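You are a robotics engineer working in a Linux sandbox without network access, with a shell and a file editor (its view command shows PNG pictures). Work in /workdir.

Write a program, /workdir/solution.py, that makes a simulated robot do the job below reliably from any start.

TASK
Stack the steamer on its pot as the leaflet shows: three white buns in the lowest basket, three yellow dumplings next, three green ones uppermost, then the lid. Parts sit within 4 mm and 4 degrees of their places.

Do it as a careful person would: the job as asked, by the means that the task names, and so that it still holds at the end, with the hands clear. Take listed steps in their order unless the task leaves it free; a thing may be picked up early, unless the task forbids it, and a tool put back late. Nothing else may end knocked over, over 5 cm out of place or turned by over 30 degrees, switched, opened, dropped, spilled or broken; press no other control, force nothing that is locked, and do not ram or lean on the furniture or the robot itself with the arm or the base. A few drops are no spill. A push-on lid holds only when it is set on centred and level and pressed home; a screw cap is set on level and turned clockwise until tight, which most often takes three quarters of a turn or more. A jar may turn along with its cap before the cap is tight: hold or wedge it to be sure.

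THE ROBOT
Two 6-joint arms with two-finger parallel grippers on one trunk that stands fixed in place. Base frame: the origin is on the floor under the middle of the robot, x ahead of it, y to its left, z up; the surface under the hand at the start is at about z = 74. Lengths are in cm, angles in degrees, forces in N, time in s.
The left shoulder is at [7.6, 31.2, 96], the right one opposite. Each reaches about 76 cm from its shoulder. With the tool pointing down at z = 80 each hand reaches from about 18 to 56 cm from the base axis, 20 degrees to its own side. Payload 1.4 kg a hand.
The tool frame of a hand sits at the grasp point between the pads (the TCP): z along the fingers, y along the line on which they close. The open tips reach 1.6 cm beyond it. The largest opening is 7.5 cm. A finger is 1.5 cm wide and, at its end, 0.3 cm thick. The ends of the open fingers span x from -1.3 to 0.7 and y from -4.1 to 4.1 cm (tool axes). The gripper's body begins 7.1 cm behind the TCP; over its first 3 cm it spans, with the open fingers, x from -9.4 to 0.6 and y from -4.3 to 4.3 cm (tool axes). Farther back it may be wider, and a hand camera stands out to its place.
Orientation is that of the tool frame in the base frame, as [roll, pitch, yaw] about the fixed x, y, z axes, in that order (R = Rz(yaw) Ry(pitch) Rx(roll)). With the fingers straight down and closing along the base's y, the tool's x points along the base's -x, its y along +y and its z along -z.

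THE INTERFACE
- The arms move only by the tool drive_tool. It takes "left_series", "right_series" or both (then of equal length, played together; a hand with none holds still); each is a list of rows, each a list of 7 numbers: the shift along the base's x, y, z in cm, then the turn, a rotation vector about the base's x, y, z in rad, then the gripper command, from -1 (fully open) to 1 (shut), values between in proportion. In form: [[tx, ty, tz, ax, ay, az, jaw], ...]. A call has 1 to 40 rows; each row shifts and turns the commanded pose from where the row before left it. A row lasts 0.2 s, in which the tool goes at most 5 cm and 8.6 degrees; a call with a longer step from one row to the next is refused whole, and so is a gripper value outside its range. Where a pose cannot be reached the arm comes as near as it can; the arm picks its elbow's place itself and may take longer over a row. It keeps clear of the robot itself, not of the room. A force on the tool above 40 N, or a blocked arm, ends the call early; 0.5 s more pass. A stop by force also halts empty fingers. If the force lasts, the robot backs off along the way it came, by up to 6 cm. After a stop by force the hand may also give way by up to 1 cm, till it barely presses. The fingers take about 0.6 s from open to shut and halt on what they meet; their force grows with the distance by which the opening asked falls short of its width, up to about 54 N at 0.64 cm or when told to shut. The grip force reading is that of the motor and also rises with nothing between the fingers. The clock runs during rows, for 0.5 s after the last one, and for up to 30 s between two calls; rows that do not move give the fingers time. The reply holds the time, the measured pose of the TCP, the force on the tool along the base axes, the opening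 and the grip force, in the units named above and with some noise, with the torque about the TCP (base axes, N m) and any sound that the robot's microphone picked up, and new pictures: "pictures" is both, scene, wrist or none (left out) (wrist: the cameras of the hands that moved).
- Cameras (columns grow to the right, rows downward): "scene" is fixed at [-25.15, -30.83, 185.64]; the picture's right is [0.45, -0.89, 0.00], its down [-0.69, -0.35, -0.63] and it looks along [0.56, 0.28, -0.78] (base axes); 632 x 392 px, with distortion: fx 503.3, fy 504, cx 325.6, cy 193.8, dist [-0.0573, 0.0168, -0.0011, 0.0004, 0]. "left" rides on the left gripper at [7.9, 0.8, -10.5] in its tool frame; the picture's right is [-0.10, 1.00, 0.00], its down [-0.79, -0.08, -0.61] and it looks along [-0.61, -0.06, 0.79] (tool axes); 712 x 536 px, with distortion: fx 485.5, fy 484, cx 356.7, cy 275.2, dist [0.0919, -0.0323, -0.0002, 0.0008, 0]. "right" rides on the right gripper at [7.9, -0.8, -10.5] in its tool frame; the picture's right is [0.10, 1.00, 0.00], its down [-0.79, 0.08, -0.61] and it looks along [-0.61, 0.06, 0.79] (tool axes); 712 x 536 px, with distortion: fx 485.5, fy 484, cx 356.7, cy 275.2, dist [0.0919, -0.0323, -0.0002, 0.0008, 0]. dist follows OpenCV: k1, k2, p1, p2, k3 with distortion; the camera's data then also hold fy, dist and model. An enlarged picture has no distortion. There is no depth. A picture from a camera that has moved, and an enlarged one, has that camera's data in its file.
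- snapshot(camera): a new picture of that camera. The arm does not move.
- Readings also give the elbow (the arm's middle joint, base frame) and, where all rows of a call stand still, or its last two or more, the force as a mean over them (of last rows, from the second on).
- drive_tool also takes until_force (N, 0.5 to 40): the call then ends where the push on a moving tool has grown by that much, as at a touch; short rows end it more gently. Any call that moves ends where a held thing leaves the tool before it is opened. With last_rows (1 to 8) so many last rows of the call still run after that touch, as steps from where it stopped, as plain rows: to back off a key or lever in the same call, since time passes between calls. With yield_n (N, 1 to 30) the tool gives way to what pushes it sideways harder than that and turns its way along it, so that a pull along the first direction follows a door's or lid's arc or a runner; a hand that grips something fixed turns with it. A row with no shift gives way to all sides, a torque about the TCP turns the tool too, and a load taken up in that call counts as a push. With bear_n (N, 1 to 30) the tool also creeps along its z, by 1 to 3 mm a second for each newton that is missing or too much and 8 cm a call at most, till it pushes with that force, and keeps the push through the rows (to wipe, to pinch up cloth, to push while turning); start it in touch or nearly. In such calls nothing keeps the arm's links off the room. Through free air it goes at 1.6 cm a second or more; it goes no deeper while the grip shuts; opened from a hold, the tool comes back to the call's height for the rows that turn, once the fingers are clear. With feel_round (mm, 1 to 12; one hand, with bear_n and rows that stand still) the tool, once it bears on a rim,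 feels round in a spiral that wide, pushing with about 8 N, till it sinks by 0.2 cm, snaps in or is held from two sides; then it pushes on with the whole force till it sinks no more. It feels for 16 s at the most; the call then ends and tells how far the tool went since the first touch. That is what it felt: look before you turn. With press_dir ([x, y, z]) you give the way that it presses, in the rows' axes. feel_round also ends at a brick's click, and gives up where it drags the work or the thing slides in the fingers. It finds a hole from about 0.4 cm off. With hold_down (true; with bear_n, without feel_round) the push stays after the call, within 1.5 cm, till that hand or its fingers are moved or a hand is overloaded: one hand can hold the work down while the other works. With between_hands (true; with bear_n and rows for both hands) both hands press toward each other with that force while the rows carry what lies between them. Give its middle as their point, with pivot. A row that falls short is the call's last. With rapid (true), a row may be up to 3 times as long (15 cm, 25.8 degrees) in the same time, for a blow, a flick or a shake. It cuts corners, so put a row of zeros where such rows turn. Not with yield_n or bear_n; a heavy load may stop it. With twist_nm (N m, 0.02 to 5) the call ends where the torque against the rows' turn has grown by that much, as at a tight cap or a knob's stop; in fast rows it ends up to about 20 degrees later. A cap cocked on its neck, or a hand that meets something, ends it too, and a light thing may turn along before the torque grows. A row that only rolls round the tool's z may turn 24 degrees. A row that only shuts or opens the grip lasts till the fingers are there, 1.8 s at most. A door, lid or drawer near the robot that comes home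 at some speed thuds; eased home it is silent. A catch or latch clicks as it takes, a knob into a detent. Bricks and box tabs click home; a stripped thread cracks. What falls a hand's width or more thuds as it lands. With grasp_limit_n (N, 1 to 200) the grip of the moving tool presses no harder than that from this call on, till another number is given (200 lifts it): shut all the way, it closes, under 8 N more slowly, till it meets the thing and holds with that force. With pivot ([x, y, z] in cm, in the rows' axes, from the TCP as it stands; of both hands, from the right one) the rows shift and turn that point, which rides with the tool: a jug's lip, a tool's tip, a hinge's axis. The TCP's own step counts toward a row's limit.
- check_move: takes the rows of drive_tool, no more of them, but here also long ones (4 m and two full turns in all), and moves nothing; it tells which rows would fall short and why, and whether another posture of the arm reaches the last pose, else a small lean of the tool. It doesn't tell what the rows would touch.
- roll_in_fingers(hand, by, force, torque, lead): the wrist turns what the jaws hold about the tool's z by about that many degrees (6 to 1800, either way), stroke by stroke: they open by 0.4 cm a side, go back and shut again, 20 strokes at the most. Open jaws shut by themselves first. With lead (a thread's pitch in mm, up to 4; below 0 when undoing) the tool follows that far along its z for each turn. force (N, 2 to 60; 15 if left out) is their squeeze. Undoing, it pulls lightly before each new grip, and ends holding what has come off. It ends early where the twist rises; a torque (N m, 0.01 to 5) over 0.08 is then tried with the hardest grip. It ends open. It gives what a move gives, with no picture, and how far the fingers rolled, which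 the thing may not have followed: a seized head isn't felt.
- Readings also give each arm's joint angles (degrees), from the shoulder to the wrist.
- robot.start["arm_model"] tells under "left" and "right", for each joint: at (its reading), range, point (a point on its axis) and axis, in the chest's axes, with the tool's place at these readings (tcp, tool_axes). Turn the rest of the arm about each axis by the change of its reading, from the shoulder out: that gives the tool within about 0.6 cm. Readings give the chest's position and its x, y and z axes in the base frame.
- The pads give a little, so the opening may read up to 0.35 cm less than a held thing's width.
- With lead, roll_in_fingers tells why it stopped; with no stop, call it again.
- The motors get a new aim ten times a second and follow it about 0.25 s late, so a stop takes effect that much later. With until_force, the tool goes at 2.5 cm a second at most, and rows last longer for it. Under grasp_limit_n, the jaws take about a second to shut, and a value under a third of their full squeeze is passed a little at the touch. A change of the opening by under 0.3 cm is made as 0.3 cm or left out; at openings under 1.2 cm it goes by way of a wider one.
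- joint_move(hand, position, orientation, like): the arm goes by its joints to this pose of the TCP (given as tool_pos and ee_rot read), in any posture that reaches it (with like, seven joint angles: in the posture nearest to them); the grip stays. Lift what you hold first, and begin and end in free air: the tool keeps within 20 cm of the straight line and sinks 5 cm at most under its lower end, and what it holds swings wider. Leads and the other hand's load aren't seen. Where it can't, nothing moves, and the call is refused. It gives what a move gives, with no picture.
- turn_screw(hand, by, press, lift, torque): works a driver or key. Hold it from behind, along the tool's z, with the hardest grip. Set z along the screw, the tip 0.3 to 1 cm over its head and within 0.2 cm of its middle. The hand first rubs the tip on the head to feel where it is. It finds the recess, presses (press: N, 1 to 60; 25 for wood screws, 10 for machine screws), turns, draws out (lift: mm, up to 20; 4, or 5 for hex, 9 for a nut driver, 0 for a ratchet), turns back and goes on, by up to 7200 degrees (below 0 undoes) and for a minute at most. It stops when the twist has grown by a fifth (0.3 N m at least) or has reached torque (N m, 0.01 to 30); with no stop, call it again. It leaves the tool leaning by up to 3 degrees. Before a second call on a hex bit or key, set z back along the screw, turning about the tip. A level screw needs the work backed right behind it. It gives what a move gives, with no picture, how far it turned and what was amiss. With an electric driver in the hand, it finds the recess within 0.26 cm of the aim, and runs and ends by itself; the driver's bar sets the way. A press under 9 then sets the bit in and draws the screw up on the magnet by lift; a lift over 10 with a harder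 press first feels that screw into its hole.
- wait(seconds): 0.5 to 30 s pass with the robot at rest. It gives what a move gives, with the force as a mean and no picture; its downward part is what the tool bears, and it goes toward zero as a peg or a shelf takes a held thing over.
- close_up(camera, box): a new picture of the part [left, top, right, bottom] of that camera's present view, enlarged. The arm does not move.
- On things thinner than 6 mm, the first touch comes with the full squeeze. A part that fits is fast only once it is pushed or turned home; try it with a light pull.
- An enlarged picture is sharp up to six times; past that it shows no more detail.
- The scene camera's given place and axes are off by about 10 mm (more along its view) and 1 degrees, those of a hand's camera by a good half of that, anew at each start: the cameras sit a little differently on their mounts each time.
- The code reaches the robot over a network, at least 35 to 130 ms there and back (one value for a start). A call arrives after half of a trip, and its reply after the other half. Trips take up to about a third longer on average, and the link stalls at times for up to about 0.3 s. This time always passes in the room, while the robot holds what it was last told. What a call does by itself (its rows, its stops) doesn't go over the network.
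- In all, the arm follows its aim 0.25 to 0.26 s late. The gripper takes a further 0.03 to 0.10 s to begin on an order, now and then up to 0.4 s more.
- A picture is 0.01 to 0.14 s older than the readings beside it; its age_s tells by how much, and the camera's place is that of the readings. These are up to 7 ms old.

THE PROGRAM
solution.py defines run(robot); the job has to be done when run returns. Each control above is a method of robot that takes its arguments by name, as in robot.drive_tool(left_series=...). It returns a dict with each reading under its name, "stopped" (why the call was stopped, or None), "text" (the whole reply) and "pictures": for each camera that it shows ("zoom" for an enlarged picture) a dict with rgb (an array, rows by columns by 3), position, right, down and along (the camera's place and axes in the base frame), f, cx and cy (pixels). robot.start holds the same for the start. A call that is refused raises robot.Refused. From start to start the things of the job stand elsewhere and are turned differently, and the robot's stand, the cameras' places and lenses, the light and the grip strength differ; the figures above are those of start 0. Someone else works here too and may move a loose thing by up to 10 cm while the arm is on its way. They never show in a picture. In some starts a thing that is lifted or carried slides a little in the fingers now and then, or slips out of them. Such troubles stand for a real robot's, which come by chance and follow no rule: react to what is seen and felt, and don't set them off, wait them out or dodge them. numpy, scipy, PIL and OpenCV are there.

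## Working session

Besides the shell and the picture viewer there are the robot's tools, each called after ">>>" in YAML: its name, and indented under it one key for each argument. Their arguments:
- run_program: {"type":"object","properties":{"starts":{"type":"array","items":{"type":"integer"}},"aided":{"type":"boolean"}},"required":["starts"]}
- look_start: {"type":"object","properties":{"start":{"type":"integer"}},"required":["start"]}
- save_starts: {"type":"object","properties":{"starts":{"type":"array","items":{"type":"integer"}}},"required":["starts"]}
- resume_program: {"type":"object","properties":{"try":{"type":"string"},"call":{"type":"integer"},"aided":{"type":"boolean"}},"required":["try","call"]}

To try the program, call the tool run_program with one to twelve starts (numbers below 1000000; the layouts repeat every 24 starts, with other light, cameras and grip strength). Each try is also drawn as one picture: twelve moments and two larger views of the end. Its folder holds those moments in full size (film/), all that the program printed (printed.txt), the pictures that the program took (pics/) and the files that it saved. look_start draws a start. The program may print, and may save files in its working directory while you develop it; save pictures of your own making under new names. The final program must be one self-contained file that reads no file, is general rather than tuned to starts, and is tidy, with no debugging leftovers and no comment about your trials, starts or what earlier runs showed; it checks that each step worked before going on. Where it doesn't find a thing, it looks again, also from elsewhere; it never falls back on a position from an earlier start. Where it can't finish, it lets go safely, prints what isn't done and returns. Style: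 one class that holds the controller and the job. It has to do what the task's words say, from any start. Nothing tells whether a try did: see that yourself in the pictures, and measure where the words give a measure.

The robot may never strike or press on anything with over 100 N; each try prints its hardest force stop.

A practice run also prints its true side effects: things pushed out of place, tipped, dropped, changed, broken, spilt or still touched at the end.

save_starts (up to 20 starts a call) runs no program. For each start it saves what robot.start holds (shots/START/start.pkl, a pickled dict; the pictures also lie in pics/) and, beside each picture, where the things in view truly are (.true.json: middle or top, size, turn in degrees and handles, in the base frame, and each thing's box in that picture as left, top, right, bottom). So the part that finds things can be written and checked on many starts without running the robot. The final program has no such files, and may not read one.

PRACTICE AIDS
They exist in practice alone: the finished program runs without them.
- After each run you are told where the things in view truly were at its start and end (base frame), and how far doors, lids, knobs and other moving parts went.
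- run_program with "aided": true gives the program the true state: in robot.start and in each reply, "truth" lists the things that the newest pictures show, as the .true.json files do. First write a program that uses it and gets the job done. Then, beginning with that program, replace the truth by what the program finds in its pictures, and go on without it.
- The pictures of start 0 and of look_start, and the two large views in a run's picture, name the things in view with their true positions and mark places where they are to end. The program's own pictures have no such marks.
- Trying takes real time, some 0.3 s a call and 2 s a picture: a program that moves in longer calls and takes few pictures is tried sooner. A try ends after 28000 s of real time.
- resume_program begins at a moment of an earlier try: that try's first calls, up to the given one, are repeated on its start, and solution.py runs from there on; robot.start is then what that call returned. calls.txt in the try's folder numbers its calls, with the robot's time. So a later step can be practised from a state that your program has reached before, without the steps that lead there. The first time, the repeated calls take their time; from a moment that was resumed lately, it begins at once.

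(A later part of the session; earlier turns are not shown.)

```bash
cd /workdir; cat src/c_find.py
```

```text
    # ------------------------------------------------------------ finding things
    def find_board(self):
        """The dumplings stand in two rows along the middle of their board."""
        places = np.array([self.place(thing)[:2] for thing in self.things if thing.kind in LAYERS], np.float32)
        centre, (first, second), angle = cv2.minAreaRect(places)
        self.board = frame((*centre, BOARD_TOP), (angle + 90 * (first < second)) * UP)

    def beyond_board(self, points):
        return (abs(apply(inv(self.board), points)[..., :2]) - BOARD_SIZE / 2).max(-1)

    def free_places(self, kind, centre=None, reach=np.inf):
        """Places where a part could stand: on the table, on the board, in a basket or on top of the stack."""
        x, y = grid(*(np.arange(*span, 0.35) for span in WORK_AREA))
        places = np.c_[x, y, np.full(len(x), TABLE)]
        if centre is not None:
            places = places[norm(places[:, :2] - centre[:2], axis=1) < reach]
        if kind in LAYERS:
            places[:, 2] = BOARD_TOP if self.board is None else np.where(self.beyond_board(places) < 0, BOARD_TOP, TABLE)
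        radius = SHAPES[kind].radius
        free = np.ones(len(places), bool)
        for thing in sorted(self.things, key=lambda t: self.place(t)[2]):
            apart = norm(places[:, :2] - self.place(thing)[:2], axis=1)
            free &= apart > 0.85 * (radius + SHAPES[thing.kind].radius)
            stacked = thing is self.base.thing or self.is_placed(thing)
            if thing.kind in ("pot", "basket") and (stacked or kind in LAYERS):
                within = apart < WALL - 0.85 * radius
                places[within, 2] = self.place(thing)[2] + seat_height(kind, thing.kind)
                free |= within
        return places[free]

    def search(self, kind, views, places):
        """How well a part at each of these places fits the views, by its colour and its outline."""
        shape = SHAPES[kind]
        spots = np.vstack([radius * level(np.arange(0, 360, 60.0)) + height * UP for radius, height in shape.spots])
        tinted, tint_count, edges, edge_count = np.zeros((4, len(places)))
        in_range = []
        for view in views:
            points = apply(inv(view.pose), places[:, None] + spots)
            pixels = project(view, points)
            clear = (lookup(view.clear, pixels) > 0) & (points[..., 2] > 8) & (points[..., 2] < 55)
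            tinted += (clear & lookup(view.tints[shape.tint], pixels)).sum(1)
            tint_count += clear.sum(1)
            in_range.append(clear.sum(1) >= 3)
        colour = tinted / np.maximum(tint_count, 6)
        cells = np.round(places / (6, 6, 0.5)) @ (1e6, 1e3, 1)
        for cell in np.unique(cells[colour > 0.4]):
            members = np.flatnonzero((cells == cell) & (colour > 0.4))
            for view, near in zip(views, in_range):
                some = members[near[members]]
                if len(some):
                    poses = inv(view.pose) @ frame(places[some])
                    points, tangents = self.visible(view, kind, inv(view.pose) @ frame(places[some].mean(0)))
                    every = 1 if kind in LAYERS else 3
                    total, shown = edge_score(view, view.coarse, poses, points[::every], tangents[::every])
                    edges[some] += total
                    edge_count[some] += shown
        return edges / (edge_count + 8) * np.minimum(0.4 + 0.8 * colour, 1)

    def suppose(self, kind, views, pose, spread):
        """Try out a part near a pose: how well the views bear it out, and what the estimate would then be."""
        before = self.state, self.covariance, self.posture
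        thing, supports, doubt = self.add(kind, pose, spread), [], 0
        for view in sorted(views, key=lambda view: norm(view.pose[:3, 3] - pose[:3, 3])):
            self.enter(view)
            support = self.match(view, thing)
            if support is not None:
                supports.append(support)
            if support and kind == "shumai":
                doubt += 0.5 * self.wrong_end(view, thing)
        new = all(norm(self.centre(other) - self.centre(thing)) > 2.5 for other in self.things if other is not thing)
        guess = Record(thing=thing, pose=self.pose(thing), estimate=(self.state, self.covariance, self.posture),
                       likely=new and np.count_nonzero(supports) > len(supports) / 2,
                       merit=new * (sum(supports) - doubt) / (len(supports) + 0.5))
        guess.supports = np.array(supports)  # DEV
        self.things.remove(thing)
        self.state, self.covariance, self.posture = before
        return guess

    def wrong_end(self, view, shumai):
        """How plainly a view shows a shumai's pink top where its bottom should be, or the other way round."""
        pose = inv(self.camera(view.hand)) @ self.pose(shumai)
        facing = -unit(pose[:3, 3]) @ pose[:3, 2]
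        end = 0.7 * level(np.arange(0, 360, 45.0)) + (facing > 0) * SHAPES["shumai"].height * UP
        return abs(facing) * np.mean(lookup(view.tints["pink"], project(view, apply(pose, end))) != (facing > 0))

    def discover(self, kind, views, count, centre=None, reach=np.inf, rests=()):
        """Add up to count parts of a kind that the views show, upright or resting at these tilts, and return them."""
        places = self.free_places(kind, centre, reach)
        scores = self.search(kind, views, places)
        lies = [tilt * level(angle) for tilt in rests for angle in range(0, 360, 40 if tilt % 180 else 360)]
        found = []
        for _ in range(count + 3):
            if len(found) == count or scores.max(initial=0) < 0.45:
                break
            place = places[scores.argmax()]
            guesses = [self.suppose(kind, views, frame(place), STANDING)]
            for lie in lies:
                pose = frame(middle(kind), lie) @ frame(-middle(kind))
                guess = self.suppose(kind, views, frame(place - lowest(kind, pose) * UP) @ pose, TUMBLED)
                guess.gap = (lowest(kind, guess.pose) - places[:, 2])[abs(lowest(kind, guess.pose) - places[:, 2]).argmin()]  # DEV
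                guess.merit -= np.interp(abs(lowest(kind, guess.pose) - places[:, 2]).min(), (0.2, 0.6), (0.06, 0.2))
                guesses.append(guess)
            best = max(guesses, key=lambda guess: guess.merit)
            self.guesses = guesses  # DEV
            print("discover", kind, place, round(scores.max(), 2), *["| %.2f %.0f/%.0f g%.1f" % (g.merit, np.degrees(np.arccos(min(g.pose[2, 2], 1))), bearing(g.pose[:3, 2]), getattr(g, "gap", 0)) for g in guesses[:1] + sorted(guesses[1:], key=lambda g: -g.merit)[:4]], best.supports)  # DEV
            if best.likely:
                self.state, self.covariance, self.posture = best.estimate
                self.things.append(best.thing)
                found.append(best.thing)
            scores[norm(places - place, axis=1) < (1.7 * SHAPES[kind].radius if best.likely else 1.2)] = 0
        return found

    def read_slats(self, view, basket):
        """Learn the way in which a basket's slats run: along it, the shade of its floor changes least."""
        x, y = np.meshgrid(*[np.arange(-6.2, 6.21, 0.1)] * 2)
        pose = inv(self.camera(view.hand)) @ self.pose(basket)
        points = np.c_[x.ravel(), y.ravel(), np.full(x.size, FLOOR)]
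        pixels = project(view, apply(pose, points))
        shown = self.unhidden(view, apply(self.pose(basket), points)) & (lookup(view.clear, pixels) > 0)
        shown = cv2.erode((shown.reshape(x.shape) & (np.hypot(x, y) < 6.2)).astype(np.float32), np.ones((7, 7)))
        if shown.sum() < 1200:
            return
        floor = cv2.remap(view.soft.mean(2), pixels.reshape(*x.shape, 2).astype(np.float32), None, cv2.INTER_LINEAR)
        usual = cv2.GaussianBlur(floor * shown, (0, 0), 5) / (cv2.GaussianBlur(shown, (0, 0), 5) + 1e-6)
        shade, points = (floor - usual)[shown > 0], points[shown.ravel() > 0]

        def explained(angle):
            strips = (points @ level(angle + 90) * 10 + 70).astype(int)
            return (np.bincount(strips, shade) ** 2 / (np.bincount(strips) + 3)).sum() / (shade @ shade + 1e-9)

        angles = max(np.arange(0, 180, 2.0), key=explained) + np.arange(-3, 3.1, 0.5)
        shares = np.array([explained(angle) for angle in angles])
        weights = np.maximum(shares - 0.9 * shares.max(), 0) + 1e-9
        doubt = 0.5 + 1000 / shown.sum()
        view.slats = getattr(view, "slats", []) + [(basket, weights @ angles / weights.sum(), shares.max(), shown.sum())]  # DEV
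        if shares.max() > 0.45:
            surprise = wrap(weights @ angles / weights.sum() - basket.slats, 180)
            gain = 1 / (1 + doubt / max(basket.slats_doubt, (surprise / 3) ** 2))
            basket.slats, basket.slats_doubt = basket.slats + gain * surprise, gain * doubt

    def slat_bearing(self, basket):
        return bearing(self.pose(basket)[:3, :3] @ level(basket.slats))

    def read_handles(self, views, pot):
        """The bearing of the pot's handles, taken so that the pot's back is away from the robot."""
        shares = np.linspace(0.1, 0.9, 4)[:, None, None]
        wire = (HANDLE[:-1] + shares * np.diff(HANDLE, axis=0)).reshape(-1, 2)
        wire = np.c_[np.vstack([wire, -wire]), np.full(2 * len(wire), HANDLE_HEIGHT)]
        tangents = np.tile(unit(np.pad(np.diff(HANDLE, axis=0), ((0, 0), (0, 1)))), (8, 1))
        angles = bearing(self.place(pot)) + np.arange(0, 180, 1.0)
        scores = np.zeros(len(angles))
        for view in views:
            self.enter(view)
            if self.match(view, pot):
                for i, angle in enumerate(angles):
                    pose = inv(self.camera(view.hand)) @ frame(self.place(pot), angle * UP)
                    eye = inv(pose)[:3, 3]
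                    keep = ~blocks("pot", wire, eye)
                    for side in (-1, 1):
                        edge = wire + side * HANDLE_WIRE * unit(np.cross(tangents, eye - wire))
                        scores[i] += edge_score(view, view.fine, pose[None], edge[keep], tangents[keep])[0][0]
        near = (scores.argmax() + np.arange(-3, 4)) % len(angles)
        weights = scores[near] - scores[near].min() + 1e-9
        return angles[scores.argmax()] + weights @ np.arange(-3, 4) / weights.sum()
```

```bash
cd /workdir; cat src/d_plan.py
```

```text
    # ------------------------------------------------------------ planning
    def solve(self, hand, poses):
        """The joint readings at which the tool truly has these poses, and the room to the limits."""
        aim = poses
        for _ in range(4):
            joints, room = inverse(hand, aim)
            aim = poses @ inv(self.tool(hand, joints=joints)) @ forward(hand, joints)
        return joints, room

    def reach(self, hand, pose):
        joints, room = self.solve(hand, pose)
        if room < -0.25:
            raise Setback(f"the {hand} hand does not reach {pose[:3, 3].round(1)}")
        return joints

    def over(self, hand, pose, height):
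        """Tool poses a height above others, tipped up as far as the arm's stretch needs."""
        lacking = 0.8 - self.solve(hand, above(hand, pose, height))[1] if height else 0
        return above(hand, pose, height, np.clip(5 * lacking, 0, 3 * height))

    def arm_balls(self, hand, joints):
        """Balls that cover an arm with its fingers and its load."""
        centres, radii = self.bulk(hand, joints)
        points = [(x, y, z) for x, z in ((0, 0), (-1, -3), (-1, -6), (-4, -5)) for y in (-3, 0, 3)]
        load = self.arms[hand].load
        if load:
            points = np.vstack([points, apply(self.own_pose(load), surface(load.kind)[::2])])
        return np.vstack([centres, apply(self.tool(hand, joints=joints), points)]), np.r_[radii, [1.8] * len(points)]

    def clearance(self, hand, joints, opening, skip=None, load=None, other=()):
        """For each row of joints, the least gap between the arm and the room.

        skip is a thing to leave out, load one that rides in the hand, other rows of the other arm's joints.
        """
        points = np.vstack([finger(side, opening) for side in (-1, 1)])
        if load:
            points = np.vstack([points, apply(self.own_pose(load), surface(load.kind))])
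        centres, radii = self.bulk(hand, joints)
        radii = np.r_[np.zeros(len(points)), radii + 0.2]
        points = np.concatenate([apply(self.tool(hand, joints=joints), points), centres], 1)
        height = points[..., 2]
        gaps = np.minimum(height - TABLE, np.maximum(points[..., 0] - TRUNK_FRONT, height - TRUNK_TOP))
        if self.board is not None:
            gaps = np.minimum(gaps, np.maximum(self.beyond_board(points), height - BOARD_TOP))
        if self.leaflet is not None:
            local = apply(inv(self.leaflet), points)
            before = local[..., 1] + LEAFLET_LEAN * local[..., 2]
            gaps = np.minimum(gaps, np.max([before, height - LEAFLET_TOP, abs(local[..., 0]) - 32], 0))
        for thing in self.things:
            if thing is not skip and not thing.hand:
                near = abs(points - self.place(thing)).max(-1) < SHAPES[thing.kind].radius + 9
                gaps[near] = np.minimum(gaps[near], distance(thing.kind, apply(inv(self.pose(thing)), points[near])))
        balls = [(centres, sizes + ARM_MARGIN) for centres, sizes in (self.arm_balls(OTHER[hand], j) for j in other)]
        if self.base.thing:
            wire = np.c_[np.vstack([HANDLE, -HANDLE]), np.full(2 * len(HANDLE), HANDLE_HEIGHT)]
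            balls.append((apply(frame(self.place(self.base.thing), self.handles * UP), wire), np.full(len(wire), 0.8)))
        for centres, sizes in balls:
            near = np.all((points > centres.min(0) - 12) & (points < centres.max(0) + 12), -1)
            gaps[near] = np.minimum(gaps[near], (cdist(points[near], centres) - sizes).min(1))
        return (gaps - radii).min(1)

    def rate(self, hand, poses, opening, lift, skip=None):
        """How good tool poses are to come down to from lift above: by their gaps and by the arm's room."""
        gap, room = np.full((2, len(poses)), np.inf)
        some = np.flatnonzero(inverse(hand, poses)[1] > -4)
        for share in (0, 0.3, 1):
            for rows in np.array_split(some, len(some) // 400 + 1) if len(some) else ():
                joints, spare = self.solve(hand, self.over(hand, poses[rows], share * lift))
                room[rows] = np.minimum(room[rows], spare)
                if (spare > 0).any():
                    rows, joints = rows[spare > 0], joints[spare > 0]
                    gap[rows] = np.minimum(gap[rows], self.clearance(hand, joints, opening, skip))
            some = some[(room[some] > 0) & (gap[some] > -0.1)]
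        merit = np.full(len(poses), -np.inf)
        merit[some] = np.interp(gap[some], (-0.1, 0.5, 2), (-0.6, 0.7, 1.4)) + 0.25 * np.minimum(room[some], 1.2)
        for failure in self.failures:
            merit -= 0.5 * (abs(step(failure, poses)) < (1.5, 1.5, 1.5, 20, 20, 20)).all(1)
        return merit

    def rate_slot(self, hand, slot, poses, skip=None):
        """Rate tool poses at a slot, each at its best height for letting go: (merits, heights)."""
        drops = np.array(DROPS if slot.kind in LAYERS else [0])
        opening = HOLDS[slot.kind].loose
        merits = np.array([self.rate(hand, frame(drop * UP) @ poses, opening, slot.lift, skip) - 0.9 * drop
                           for drop in drops])
        return merits.max(0), drops[merits.argmax(0)]

    def plan_round(self, hand, thing, slot):
        """The best hold of a dumpling or the lid. It keeps its tilt and roll, but may be turned on the way.

        A roll lifts one finger over the rim of the basket. A shumai's straight sides are taken without it.
        """
        headings, loose = np.arange(0, 360, 6.0), HOLDS[thing.kind].loose
        tilt, roll = grid(np.arange(18, 62, 3.0), np.arange(-24, 25, 8.0) if thing.kind in LAYERS else [0])
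        grips = body_grip(thing.kind, headings, tilt[:, None], roll[:, None])
        put = self.rate_slot(hand, slot, (self.slot_pose(slot) @ grips).reshape(-1, 4, 4), thing)[0]
        put = put.reshape(len(tilt), -1) - (0.03 if thing.kind == "shumai" else 0.008) * abs(roll[:, None])
        some = np.argsort(-put.max(1))[:30]
        ends, put, tilt, roll = self.slot_pose(slot) @ grips[some], put[some], tilt[some], roll[some]
        grips = body_grip(thing.kind, headings, tilt[:, None], roll[:, None] * (thing.kind != "shumai"))
        plans = []
        for opening, bonus in ((loose + 1.8, 0.1), (loose + 0.9, 0), (loose + 0.2, -0.3)):
            pick = self.rate(hand, (self.pose(thing) @ grips).reshape(-1, 4, 4), opening, self.lift_for(thing), thing)
            pick = pick.reshape(put.shape) + bonus
            merit = np.minimum(pick.max(1), put.max(1)) + 0.3 * (pick.max(1) + put.max(1)) - 0.004 * tilt
            i = merit.argmax()
            plans.append(Record(hand=hand, merit=merit[i], opening=opening, grip=grips[i, pick[i].argmax()],
                                tipping=np.eye(4), end=ends[i, put[i].argmax()]))
        return max(plans, key=lambda plan: plan.merit)

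    def free_homes(self, thing):
        """Free places for a thing: on the board, or where a basket or the lid has stood."""
        on_board = np.transpose(grid(np.linspace(-0.41, 0.41, 15), (-0.22, 0, 0.22), [0])) * (*BOARD_SIZE, 0)
        homes = apply(self.board, on_board) if thing.kind in LAYERS else np.array(self.homes)
        for other in self.things:
            if other is not thing:
                apart = norm(homes[:, :2] - self.place(other)[:2], axis=1)
                homes = homes[apart > 0.97 * (SHAPES[other.kind].radius + SHAPES[thing.kind].radius)]
        return homes

    def rate_homes(self, hand, thing, centre):
        """For each tilt, the best tool pose to let go of a dumpling on its board: (poses, merits).

        centre is its middle in the tool's frame. Homes near the arm and far from the board's edge are best.
        """
        homes = self.free_homes(thing) + (SHAPES[thing.kind].radius + 0.3) * UP
        if not len(homes):
            raise Setback(f"there is no place to set the {thing.kind} down")
        costs = 0.03 * norm(homes - shoulder(hand), axis=1) + 0.2 * (self.beyond_board(homes) + BOARD_SIZE[1] / 2)
        index, heading = grid(np.argsort(costs)[:8], np.arange(0, 360, 12.0))
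        poses = tool_pose(homes[index], heading, STRAY_TILTS[:, None]) @ frame(np.negative(centre))
        merits = self.rate(hand, poses.reshape(-1, 4, 4), HOLDS[thing.kind].loose + 0.8, LIFT, thing)
        merits = np.minimum(merits.reshape(poses.shape[:2]), 1) - costs[index]
        return poses[np.arange(len(poses)), merits.argmax(1)], merits.max(1)

    def plan_stray(self, hand, thing):
        """The best hold by which to set a dumpling that is tipped or hemmed in on its board, as upright as can be.

        Where room is short, the fingers open less, and at last take it by their very tips.
        """
        hold = HOLDS[thing.kind]
        heading, tilt, roll = grid(np.arange(0, 360, 7.5), STRAY_TILTS, (-20, -10, 0, 10, 20))
        holds = tool_pose(self.centre(thing), heading, tilt) @ spin(2, roll)
        axes = self.pose(thing)[:3, 2] @ holds[:, :3, :3]
        ends, put = self.rate_homes(hand, thing, hold.pinch)
        put = (put - leaning_cost(axes @ ends[:, 2, :3].T)).max(1) - abs(axes[:, 1]) - 0.005 * abs(roll)
        plans = []
        for room, pinch, cost in ((1.4, hold.pinch, 0), (0.4, hold.pinch, 0.3), (0.4, (0.1, 0, 1.3), 0.8)):
            poses, opening = holds @ frame(np.negative(pinch)), hold.loose + room
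            merit = np.minimum(self.rate(hand, poses, opening, self.lift_for(thing), thing), 0.9) + put - cost
            plans.append(Record(hand=hand, merit=merit.max() - 3, opening=opening, tipping=np.eye(4), end=None,
                                grip=inv(self.pose(thing)) @ poses[merit.argmax()]))
            i = merit.argmax(); plans[-1].note = dict(head=heading[i], tilt=tilt[i], roll=roll[i], askew=np.degrees(np.arcsin(axes[i, 1])).round(), put=put[i].round(2), cost=cost)  # DEV
        return max(plans, key=lambda plan: plan.merit)

    def plan_aside(self, thing):
        """The best tool pose in which to let go of a held thing at a free home."""
        held = self.own_pose(thing)
        if thing.kind in LAYERS:
            poses, merits = self.rate_homes(thing.hand, thing, apply(held, [middle(thing.kind)])[0])
            merits -= leaning_cost((poses @ held)[:, 2, 2])
        else:
            places = frame(self.free_homes(thing)[:, None] + 0.25 * UP, np.outer(np.arange(0, 360, 10), UP))
            poses = places.reshape(-1, 4, 4) @ inv(held)
            merits = self.rate(thing.hand, poses, HOLDS[thing.kind].loose, LIFT)
            merits -= 0.02 * norm(poses[:, :3, 3] - self.place(thing), axis=1)
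        if not np.isfinite(merits).any():
            raise Setback(f"there is no place to set the {thing.kind} down")
        print("   aside", merits.max().round(2), step(np.eye(4), poses[merits.argmax()]).round(1), "lean", np.degrees(np.arccos((poses[merits.argmax()] @ held)[2, 2])).round())  # DEV
        return poses[merits.argmax()]

    def plan_basket(self, hand, thing, slot):
        """The best hold of a basket's wall, from which its slats can be turned along the pot's handles.

        A hand on its own side of the basket leaves the slats in view of the other. A far basket is
        pinched with the hand leaning toward the robot, which tips it up into the hold.
        """
        heading, tilt, side = grid(np.arange(0, 360, 6.0), np.arange(12, 62, 4.0), (-1, 1))
        grips = wall_grip(heading, tilt, side)
        slats = self.handles + wrap(self.slat_bearing(thing) - self.handles, 180) - bearing(self.pose(thing)[:3, 0])
        farther = frame(REACH_MARGIN * unit(self.slot_pose(slot)[:3, 3] - shoulder(hand)))
        ends = farther @ self.slot_pose(slot) @ spin(2, -slats) @ grips
        fits = self.rate_slot(hand, slot, ends, thing)[0].reshape(60, -1)
        rows = np.arange(60)
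        choices = np.array([fits[(rows + k) % 60] - 0.1 * abs(wrap(k, 30)) - (k % 30 > 0) - (k > 0) for k in rows])
        put, turns = choices.max(0).ravel(), 6.0 * choices.argmax(0).ravel()
        plans = []
        for lean in (0, 8, 16, 24, 32, 40):
            pivot = frame(grips[:, :3, 3])
            tipping = pivot @ frame(turn=-lean * side[:, None] * level(heading)) @ inv(pivot)
            pick = np.full(len(put), -np.inf)
            some = np.isfinite(put)
            pick[some] = self.rate(hand, self.pose(thing) @ (tipping @ grips)[some], 4.0, self.lift_for(thing))
            merit = np.minimum(pick, put) + 0.3 * (pick + put) - 0.03 * lean - 0.006 * tilt
            merit -= 0.5 * (side != SIDE[hand])
            i = merit.argmax()
            plans.append(Record(hand=hand, merit=merit[i], opening=4.0, grip=tipping[i] @ grips[i], tipping=tipping[i],
                                end=self.slot_pose(slot) @ spin(2, turns[i] - slats) @ grips[i]))
            if merit[i] > 1.8:
                break
        return max(plans, key=lambda plan: plan.merit)

    def plan(self, thing, slot):
        """The best plan of both hands; the nearer one is preferred. A plan without an end is for a stray."""
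        planner = self.plan_basket if thing.kind == "basket" else self.plan_round
        tipped = thing.kind in LAYERS and self.pose(thing)[2, 2] < 0.98
        plans = [planner(hand, thing, slot) for hand in HANDS if not tipped]
        if thing.kind in LAYERS and not any(np.isfinite(plan.merit) for plan in plans):
            plans += [self.plan_stray(hand, thing) for hand in HANDS]
        return max(plans, key=lambda plan: plan.merit - 0.02 * norm(self.place(thing) - shoulder(plan.hand)))

    def plan_setting(self, thing, slot):
        """The best pose, relative to its slot, in which to let go of a held thing. A dumpling may be tipped."""
        turns = np.arange(0, 360, 3.0)
        cost = 0.002 * abs(wrap(self.handles + turns - bearing(self.pose(thing)[:3, 0])))
        if thing.kind == "basket":
            cost = 0.03 * abs(wrap(turns, 180)) + 2 * (abs(wrap(turns, 180)) > 1)
            turns = turns - thing.slats
        tips = [(tilt, angle) for tilt in (6, 11) for angle in range(0, 360, 60) if thing.kind in LAYERS]
        best = (-np.inf, None)
        for tilt, angle in [(0, 0), *tips]:
            settings = spin(2, turns) @ frame(0.025 * tilt * UP, tilt * level(angle))
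            poses = self.slot_pose(slot) @ settings @ inv(self.own_pose(thing))
            merits, drops = self.rate_slot(thing.hand, slot, poses)
            merits -= cost + 0.065 * tilt
            k = merits.argmax()
            best = max(best, (merits[k], frame(drops[k] * UP) @ settings[k]), key=lambda choice: choice[0])
            if best[0] > 0.6:
                break
        print("   setting merit %.2f" % best[0], best[1] is not None and step(np.eye(4), best[1]).round(2), "held", step(np.eye(4), self.own_pose(thing)).round(2))  # DEV
        if best[1] is None:
            raise Setback(f"the {thing.kind} cannot be set down as it is held")
        return best[1]

    def route(self, hand, goal):
        """Joint waypoints to a goal: straight if that is clear, else over the lowest clear arc."""
        start = self.posture[hand].joints

        def gaps(rows):
            return self.clearance(hand, rows, self.posture[hand].opening, load=self.arms[hand].load,
                                  other=[self.posture[OTHER[hand]].joints])

        def raised(joints, height, back):
            pose = forward(hand, joints)
            place = pose[:3, 3] - back * level(joints[0]) + max(height - pose[2, 3], 0) * UP
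            poses = frame(place, -np.outer(np.arange(0, 42, 3), level(joints[0] + 90))) @ frame(-pose[:3, 3]) @ pose
            options, room = inverse(hand, poses)
            return options[np.argmax(room > 0.2)] if (room > 0.2).any() else joints

        ends, at_ends = forward(hand, np.array([start, goal]))[:, :3, 3], gaps(np.array([start, goal]))
        if at_ends[1] < 0:
            raise Setback(f"no room for the {hand} hand at {ends[1].round(1)}")
        arcs = sorted(((rise, *backs) for rise in (-9, 0, 2, 4, 7, 11, 16, 22) for backs in
                       ((0, 0), (0, 7), (7, 0), (7, 7), (14, 14))), key=lambda arc: arc[0] + 0.4 * sum(arc[1:]))
        fair, lead_in = [], LEAD_IN if start[0] > goal[0] else -LEAD_IN
        for rise, first, last in arcs:
            height = ends[:, 2].max() + rise if rise >= 0 else 0
            path = np.array([start, raised(start, height, first), raised(goal, height, last) + lead_in, goal])
            rows = np.vstack([np.linspace(a, b, int(abs(b - a).max() / 1.2) + 2) for a, b in zip(path, path[1:])])
            away = norm(forward(hand, rows)[:, None, :3, 3] - ends, axis=2)
            wanted, found = np.minimum((at_ends - 0.25 + 0.2 * away).min(1), 2.2), gaps(rows)
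            spare = (found - wanted).min()
            if spare >= 0 and self.is_allowed(hand, rows):
                print("   route", hand[0], rise, first, last, "ends", at_ends.round(1), "least %.1f" % found.min())  # DEV
                return path[1:]
            if spare < 0 and (found > np.minimum(wanted, 1.2) - 0.2).all():
                fair.append((spare, path, rows))
        for _, path, rows in sorted(fair, key=lambda choice: -choice[0])[:3]:
            if self.is_allowed(hand, rows):
                print("   route fair", hand[0], round(_, 2), "ends", at_ends.round(1), "least %.1f" % gaps(rows).min())  # DEV
                return path[1:]
        raise Setback(f"no clear way for the {hand} hand")

    def is_allowed(self, hand, joints):
        """Whether the robot itself would let the tool follow these rows of joints."""
        joints = joints[np.linspace(0, len(joints) - 1, 30).astype(int)]
        poses = forward(hand, np.vstack([self.arms[hand].aim, joints[1:]]))
        text = self.robot.check_move(**self.series(hand, step(poses[:-1], poses[1:])))["text"]
        if "short by" in text: print("CHECK", text[:300])  # DEV
        return "short by" not in text

    def viewpoint(self, hand, target, steepness, busy=(), unlike=()):
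        """Joints from which a hand's camera has a good view of a place, clear of the other arm's poses."""
        heading, slant, span, roll = grid(bearing(target - shoulder(hand)) + np.arange(-72, 73, 12.0),
                                          steepness + np.arange(-35, 15, 7.0), (25, 29, 33, 38, 44),
                                          np.arange(-120, 121, 30.0))
        sights = tool_pose(target, heading, 90 - slant) @ frame(-np.outer(span, UP), np.outer(roll, UP))
        lens, poses = sights[:, :3, 3], sights @ spin(1, VIEW_LEAD) @ frame(-self.mount(hand)[:3, 3])
        joints, room = self.solve(hand, poses)
        merit = (-abs(slant - steepness) / 8 - abs(span - 28) / 8 - abs(joints[:, 4:]).sum(1) / 200
                 - abs(joints - self.posture[hand].joints).max(1) / 200)
        for used in unlike:
            merit -= 3 * (norm(lens - used, axis=1) < 12)
        some = np.flatnonzero((room > 0.8) & (poses[:, 2, 3] > TABLE + 12) & (slant > 10))
        some = some[np.argsort(-merit[some])[:600]]
        if len(some):
            other = [self.posture[OTHER[hand]].joints, *busy]
            gaps = self.clearance(hand, joints[some], FULL_OPENING, other=other)
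            merit = np.where(gaps > 1, merit[some] + 3 * np.minimum(gaps - 3, 0), -np.inf)
            for row in busy or other:
                centres, radii = self.arm_balls(OTHER[hand], row)
                for spot in target + 6 * level(np.arange(0, 360, 45.0)):
                    along = np.maximum(unit(lens[some] - spot) @ (centres - spot).T, 0)
                    hit = (norm(centres - spot, axis=1) ** 2 - along ** 2 < radii ** 2).any(1)
                    merit -= 0.4 * hit / max(len(busy), 1)
            k = some[merit.argmax()]; print("   viewpoint", hand[0], "merit %.1f" % merit.max(), "heading %.0f" % heading[k], "slant", slant[k], "span", span[k], "roll", roll[k])  # DEV
            if np.isfinite(merit.max()):
                return joints[some[merit.argmax()]]
        raise Setback(f"the {hand} camera has no view of {target.round(1)}")
```

```bash
cd /workdir; cat src/e_move.py; cat src/z_dev.py
```

```text
    # ------------------------------------------------------------ moving
    def take_in(self, reply, hand=None, path=()):
        """Note a reply's readings. The slack in a joint's gear follows the way that it last went."""
        posture = {}
        for name in HANDS:
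            joints, slack = self.read_joints(reply, name), self.posture[name].slack
            stops = [self.posture[name].joints, *(path[:-1] if name == hand else ()), joints]
            for change in np.diff(stops, axis=0):
                slack = np.clip(slack - change / BACKLASH, -1, 1)
            posture[name] = Record(joints=joints, slack=slack, opening=reply[name + "_gripper_width"])
        self.assume(posture)

    def series(self, hand, rows):
        jaw = self.arms[hand].jaw
        return {hand + "_series": [[*row[:3].tolist(), *np.radians(row[3:]).tolist(), jaw] for row in rows]}

    def play(self, hand, rows, path=(), **options):
        """Send rows to a hand. Whatever ends them early is a setback."""
        for first in range(0, len(rows), 40):
            reply = self.robot.drive_tool(**self.series(hand, rows[first:first + 40]), **options)
            self.take_in(reply, hand, path)
            short = reply["stopped"] or "short by" in reply["text"]
            if short: print("SHORT", self.robot.n, reply["stopped"], [l for l in reply["text"].split("\n") if "short by" in l])  # DEV
            if self.has_lost_load(hand):
                thing, self.arms[hand].load = self.arms[hand].load, None
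                self.realign(hand, reply)
                self.lose(thing)
                raise Setback(f"the {thing.kind} slipped out of the {hand} hand")
            if short:
                self.realign(hand, reply)
                raise Setback(f"the {hand} hand was stopped")

    def realign(self, hand, reply):
        """After a call that ended early, give the arm a known aim again, at which it stays where it is."""
        joints = self.posture[hand].joints
        self.arms[hand].aim = joints + self.lag(hand, joints, np.zeros(6))
        pose = forward(hand, self.arms[hand].aim)
        angles = Rotation.from_matrix(pose[:3, :3]).as_euler("xyz", degrees=True)
        with suppress(self.robot.Refused):
            self.take_in(self.robot.joint_move(hand=hand, position=pose[:3, 3].tolist(), orientation=angles.tolist(),
                                               like=list(reply[hand + "_joint angles"])))

    def has_lost_load(self, hand):
        load = self.arms[hand].load
        return bool(load) and self.posture[hand].opening < HOLDS[load.kind].widths[0]

    def lag(self, hand, joints, way):
        """How far each joint's aim must lie beyond it for it to move that way (0: to stay put)."""
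        arm = self.arms[hand]
        own, load = weight_torques(hand, joints), np.zeros(6)
        if arm.load:
            centre = apply(self.own_pose(arm.load), [2 * UP])[0]
            load = weight_torques(hand, joints, [(6, centre, HOLDS[arm.load.kind].mass)])
        friction = FRICTION + DRAG * abs(own + load) + arm.extra_lag[(way > 0).astype(int), np.arange(6)]
        return way * friction - DROOP * own - GIVE * load

    def learn_lag(self, hand, way):
        """Explain where the joints that moved have stopped: by a drift of the commanded pose, else by friction."""
        arm, joints = self.arms[hand], self.posture[hand].joints
        surprise = abs(way) * np.clip(arm.aim - joints - self.lag(hand, joints, way), -3, 3)
        drifts = inv(step(forward(hand, arm.aim), forward(hand, arm.aim + 0.01 * np.eye(6))).T / 0.01) * DRIFT
        felt = drifts * abs(way)[:, None]
        drift = drifts @ felt.T @ np.linalg.solve(felt @ felt.T + 0.3 ** 2 * np.eye(6), surprise)
        arm.aim = arm.aim - drift
        arm.extra_lag[(way > 0).astype(int), np.arange(6)] += 0.25 * np.clip(way * (surprise - drift), -0.6, 0.6)

    def drive(self, hand, path, pace):
        """Follow joint waypoints at pace (cm a row). Each joint's aim leads it by its lag."""
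        arm = self.arms[hand]
        start = joints = self.posture[hand].joints
        aims = [arm.aim]
        for goal in path:
            way = np.sign(goal - joints) * (abs(goal - joints) > 0.03)
            if way.any():
                ahead, needed = aims[-1] - joints, self.lag(hand, goal, way)
                stuck = (abs(goal - joints) < 1) & (way * (ahead - needed) > 0) & (abs(ahead - needed) < 1.5)
                taut = joints + np.where(stuck, ahead, self.lag(hand, joints, 0.85 * way))
                aims += self.subdivide(hand, aims[-1], taut, 4.5, ease=False)
                aims += self.subdivide(hand, taut, goal + np.where(stuck, ahead, needed), pace, ease=True)
                start, joints = joints, goal
        if len(aims) > 1:
            poses = forward(hand, np.array(aims + aims[-1:]))
            arm.aim = aims[-1]
            self.play(hand, step(poses[:-1], poses[1:]), path)
            moved = self.posture[hand].joints - start
            self.learn_lag(hand, np.sign(moved) * (abs(moved) > (0.25 if len(path) == 1 else 1.5)))

    @staticmethod
    def subdivide(hand, start, end, pace, ease):
        """Aims from start to end, one a row."""
        shares = np.linspace(0, 1, 41)
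        poses = forward(hand, start + shares[:, None] * (end - start))
        steps = step(poses[:-1], poses[1:])
        rows = np.r_[0, np.cumsum(np.maximum(norm(steps[:, :3], axis=1), norm(steps[:, 3:], axis=1) / 1.8))] / pace
        times = np.linspace(0, 1, int(rows[-1] * (1.5 if ease else 1)) + 2)[1:]
        if ease:
            times = times ** 2 * (3 - 2 * times)
        return [start + share * (end - start) for share in np.interp(times * rows[-1], rows, shares)]

    def travel(self, hand, joints):
        """Go a long way. If the other arm is in the way and free, it is parked first."""
        try:
            path = self.route(hand, joints)
        except Setback:
            if self.arms[OTHER[hand]].load:
                raise
            self.park(OTHER[hand])
            path = self.route(hand, joints)
        self.drive(hand, path, 2.5 if self.arms[hand].load else 4.0)

    def park(self, hand):
        self.drive(hand, self.route(hand, inverse(hand, tool_pose(*PARKED[hand]))[0]), 4.0)

    def slide(self, hand, *poses):
        """Go a short way, slowly and straight."""
        self.drive(hand, self.solve(hand, np.array(poses))[0], 0.8)

    def sunk(self, hand, goal, point):
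        """The joints at which the shoulder alone has lowered a point of the tool to the height of its goal."""
        joints = self.posture[hand].joints
        for _ in range(2):
            heights = apply(self.tool(hand, joints=joints + np.outer((0, 1), SHOULDER_LIFT)), [point])[:, 0, 2]
            joints = joints + SHOULDER_LIFT * (apply(goal, [point])[0, 2] - heights[0]) / (heights[1] - heights[0])
        return joints

    def settle(self, hand, goal, tolerance, point=(0, 0, 0), tries=6, hovering=False):
        """Trim a point of the tool onto its goal, or, hovering, to where the shoulder will lower it onto it.

        Shoulder and elbow move in jerks, so they are used last.
        """
        for _ in range(tries):
            joints = self.sunk(hand, goal, point) if hovering else self.posture[hand].joints
            poses = self.tool(hand, joints=joints + 0.1 * np.eye(7, 6, -1)) @ frame(point)
            error = step(poses[0], goal @ frame(point)) / tolerance
            if abs(error).max() < 1:
                return True
            for used in ((1, hovering, 0, 1, 1, 1), (1, 1, 0, 1, 1, 1), (1, 1, 1, 1, 1, 1)):
                slopes = step(poses[0], poses[1:]).T / 0.1 / np.array(tolerance)[:, None] * used
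                change = np.linalg.solve(slopes.T @ slopes + 0.05 * np.eye(6), slopes.T @ error)
                if abs(error - slopes @ change).max() < 0.7:
                    break
            change[abs(slopes * change).max(0) < 0.3] = 0
            change *= min(1, 5 / (abs(change).max() + 1e-9))
            if hovering and abs(change[1]) < 0.4:
                change[1] = 0
            change += (change != 0) * BACKLASH * (self.posture[hand].slack + np.sign(change))
            self.drive(hand, [self.posture[hand].joints + change], 0.6)
        return False

    def open(self, hand, opening):
        self.arms[hand].jaw = max(1 - 2 * opening / FULL_OPENING, -1.0)
        self.arms[hand].load = None
        self.play(hand, np.zeros((3, 6)))

    def close(self, hand, kind):
        """Shut the fingers in one go with a limited force. Returns the width at which they halt."""
        self.arms[hand].jaw = 1.0
        self.play(hand, np.zeros((18, 6)), grasp_limit_n=HOLDS[kind].force)
        return self.posture[hand].opening

    def look(self, hand):
        self.take_in(self.robot.wait(seconds=0.5))
        return self.study(self.develop(hand, self.robot.snapshot(camera=hand)["pictures"][hand]))



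# ======================================================================== DEV
import pickle, time, traceback
np.set_printoptions(precision=2, suppress=True, linewidth=190)
KIND = {'steamer pot': 'pot', 'steamer basket': 'basket', 'steamer lid': 'lid', 'pork bun': 'bun', 'shumai dumpling': 'shumai', 'cabbage dumpling': 'green'}
LOG = open('dev.log', 'w')
def log(*a):
    print(*a, file=LOG, flush=True)
_print = print
def print(*a, **k):
    _print(*a, **{'file': LOG, 'flush': True, **k})
def overlay(v):
    im = v.rgb[..., ::-1].copy()
    cs, _ = cv2.findContours(v.clear, cv2.RETR_LIST, cv2.CHAIN_APPROX_SIMPLE); cv2.drawContours(im, cs, -1, (255, 128, 0), 1)
    for th, sup, odd, n, px, f in getattr(v, 'log', []):
        for u, k in zip(px, f): cv2.circle(im, tuple((u * 16).astype(int).tolist()), 14, (0, 0, 255) if k else (255, 0, 255), -1, cv2.LINE_AA, 4)
        cv2.putText(im, '%s %.2f %.0f' % (th.kind[:2], sup, odd), tuple((px.mean(0) - (35, 0)).astype(int).tolist()), 0, .5, (255, 0, 0) if sup > .55 and odd < 40 else (0, 255, 255), 2)
    return im
EV = []
def pack(S, x):
    if isinstance(x, list): return [pack(S, y) for y in x]
    if isinstance(x, dict): return {k: pack(S, y) for k, y in x.items()}
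    if isinstance(x, Record):
        if hasattr(x, 'soft'): return ('view', x.n)
        if hasattr(x, 'part'): return ('thing', x.id)
        if hasattr(x, 'below'): return ('slot', [i for i, o in enumerate(S.slots) if o is x][0])
        return ('record', dict(x.__dict__))
    return x
def op(name):
    def method(self, *a):
        self.depth += 1; packed = [pack(self, x) for x in a] if self.depth == 1 else None
        try: return getattr(Show, name)(self, *a)
        finally:
            self.depth -= 1
            if not self.depth: EV.append(('op', self.robot.n, name, packed, None if name == 'assume' else {t.id: (t.kind, self.place(t), t.hand) for t in self.things}))
    return method
class Spy:
    def __init__(s, robot):
        s.r = robot; s.start = robot.start; s.Refused = robot.Refused; s.n = 0; s.truth = None; s.clock = 0; s.last = robot.start
    def __getattr__(s, name):
        def call(**k):
            r = getattr(s.r, name)(**k); s.n += 1
            if name == 'snapshot': s.truth = r.get('truth')
            if r.get('truth'): EV.append(('truth', s.n, name, [(KIND.get(t['name'], t['name']), *t['centre'], t.get('yaw', 0), t.get('tilt', 0)) for t in r['truth']]))
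            if 'left_grip_force' in r: EV.append(('feel', s.n, r['clock'], {h: (r[h + '_gripper_width'], r[h + '_grip_force'], *r[h + '_wrist_force']) for h in HANDS}))
            if r.get('stopped') or 'heard' in r.get('text', '').lower() or 'sound' in r.get('text', '').lower(): print('EVENT', s.n, r.get('stopped'), [l for l in r['text'].split('\n') if 'sound' in l.lower() or 'heard' in l.lower()])
            if 'clock' in r: s.clock = r['clock']; s.last = r
            return r
        return call
class Show(Steamer):
    shots = 0; moves = []; depth = 0; ids = 0
    def add(self, *a):
        t = super().add(*a); self.ids += 1; t.id = self.ids; return t
    pot = property(lambda self: self.base.thing)
    def develop(self, hand, picture):
        v = super().develop(hand, picture); v.rgb = np.asarray(picture['rgb']); v.truth = self.robot.truth; v.n = self.robot.n
        EV.append(('view', v.n, hand, {k: x for k, x in picture.items() if k != 'rgb'})); return v
    def true_of(self, v, th):
        c = [t for t in v.truth or [] if KIND.get(t['name']) == th.kind]
        mid = apply(self.pose(th), [(0, 0, SHAPES[th.kind].height / 2)])[0]
        if not c: return None, mid
        t = min(c, key=lambda t: norm(np.array(t['centre']) - mid - getattr(self, 'gauge', 0)))
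        return (t if norm(np.array(t['centre']) - mid) < 6 else None), mid
    def study(self, v):
        v.log = []
        super().study(v)
        if self.pot is not None:
            im = overlay(v); cv2.imwrite('v%03d.jpg' % v.n, im, [cv2.IMWRITE_JPEG_QUALITY, 85])
            s = []
            t, mid = self.true_of(v, self.pot)
            if t: self.gauge = np.array(t['centre']) - mid
            for th, sup, odd, n, px, f in v.log:
                x = '%s%s %.2f/%.0f' % (th.kind[:2], '*' if th.hand else '', sup, odd) + ('' if any(th is o for o in v.seen) else ' MISS')
                t, mid = self.true_of(v, th)
                if t and (th.hand or norm(mid[:2] - self.place(self.pot)[:2]) < 8 or norm(mid - self.tool(v.hand)[:3, 3]) < 10):
                    x += ' e%s tl%.0f/%s' % ((mid + getattr(self, 'gauge', 0) - t['centre']).round(2), np.degrees(np.arccos(min(1, self.pose(th)[2, 2]))), t['tilt'])
                    s.append(x)
                elif 'MISS' in x or not v.truth and th.hand: s.append(x)
            for b, ang, share, cnt in getattr(v, 'slats', []):
                t, mid = self.true_of(v, b)
                rd = bearing(self.pose(b)[:3, :3] @ level(ang))
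                s.append('sl%s %.1f sh%.2f n%d est %.1f' % ('*' if b.hand else '', wrap(rd - (t['yaw'] if t else self.handles), 180), share, cnt, wrap(self.slat_bearing(b) - (t['yaw'] if t else self.handles), 180)))
            v.slats = []
            print('   look', v.n, v.hand[0], 't%.0f' % self.robot.clock, len(v.seen), '|', ' | '.join(s))
        return v
    def drive(self, hand, path, pace):
        q0 = self.posture[hand].joints; a0 = self.arms[hand].aim
        super().drive(hand, path, pace)
        self.moves.append(dict(hand=hand, q0=q0, a0=a0, path=np.array(path), q=self.posture[hand].joints, aim=self.arms[hand].aim, n=self.robot.n, load=self.arms[hand].load and self.arms[hand].load.kind, held=self.arms[hand].load and self.own_pose(self.arms[hand].load)))
    def settle(self, hand, goal, tolerance, point=(0, 0, 0), **k):
        def err(): return step(self.tool(hand, joints=self.sunk(hand, goal, point) if k.get('hovering') else None) @ frame(point), goal @ frame(point))
        n = self.robot.n; e0 = err()
        ok = super().settle(hand, goal, tolerance, point, **k)
        print('   settle' + 'H' * k.get('hovering', 0), self.robot.n, ok, self.robot.n - n, e0, '->', err())
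        return ok
    def take_pot(self, views):
        super().take_pot(views); print('handles %.1f' % self.handles)
class Dev(Show):
    def is_right(self, slot):
        return super().is_right(slot) or NO_MENDING
NO_MENDING = False
for name in ('assume', 'study', 'take_stock', 'take_pot', 'find_board', 'discover', 'take_up', 'hand_over', 'loosen', 'lose', 'seat'): setattr(Dev, name, op(name))
def run(robot):
    S = Dev(Spy(robot)); t0 = time.process_time()
    try:
        EXPERIMENT(S) if 'EXPERIMENT' in globals() else S.run()
    except Exception:
        print(traceback.format_exc()); _print(traceback.format_exc()[-600:])
    pickle.dump(S.moves, open('moves.pkl', 'wb'))
    start = {k: x for k, x in robot.start.items() if k != 'pictures'}; start['pictures'] = {c: {k: x for k, x in p.items() if k != 'rgb'} for c, p in robot.start['pictures'].items()}
    pickle.dump((start, EV), open('events.pkl', 'wb'))
    print('END', S.robot.n, S.robot.clock)
    _print('calls', S.robot.n, 'clock', S.robot.clock, 'cpu %.0f' % (time.process_time() - t0))
```

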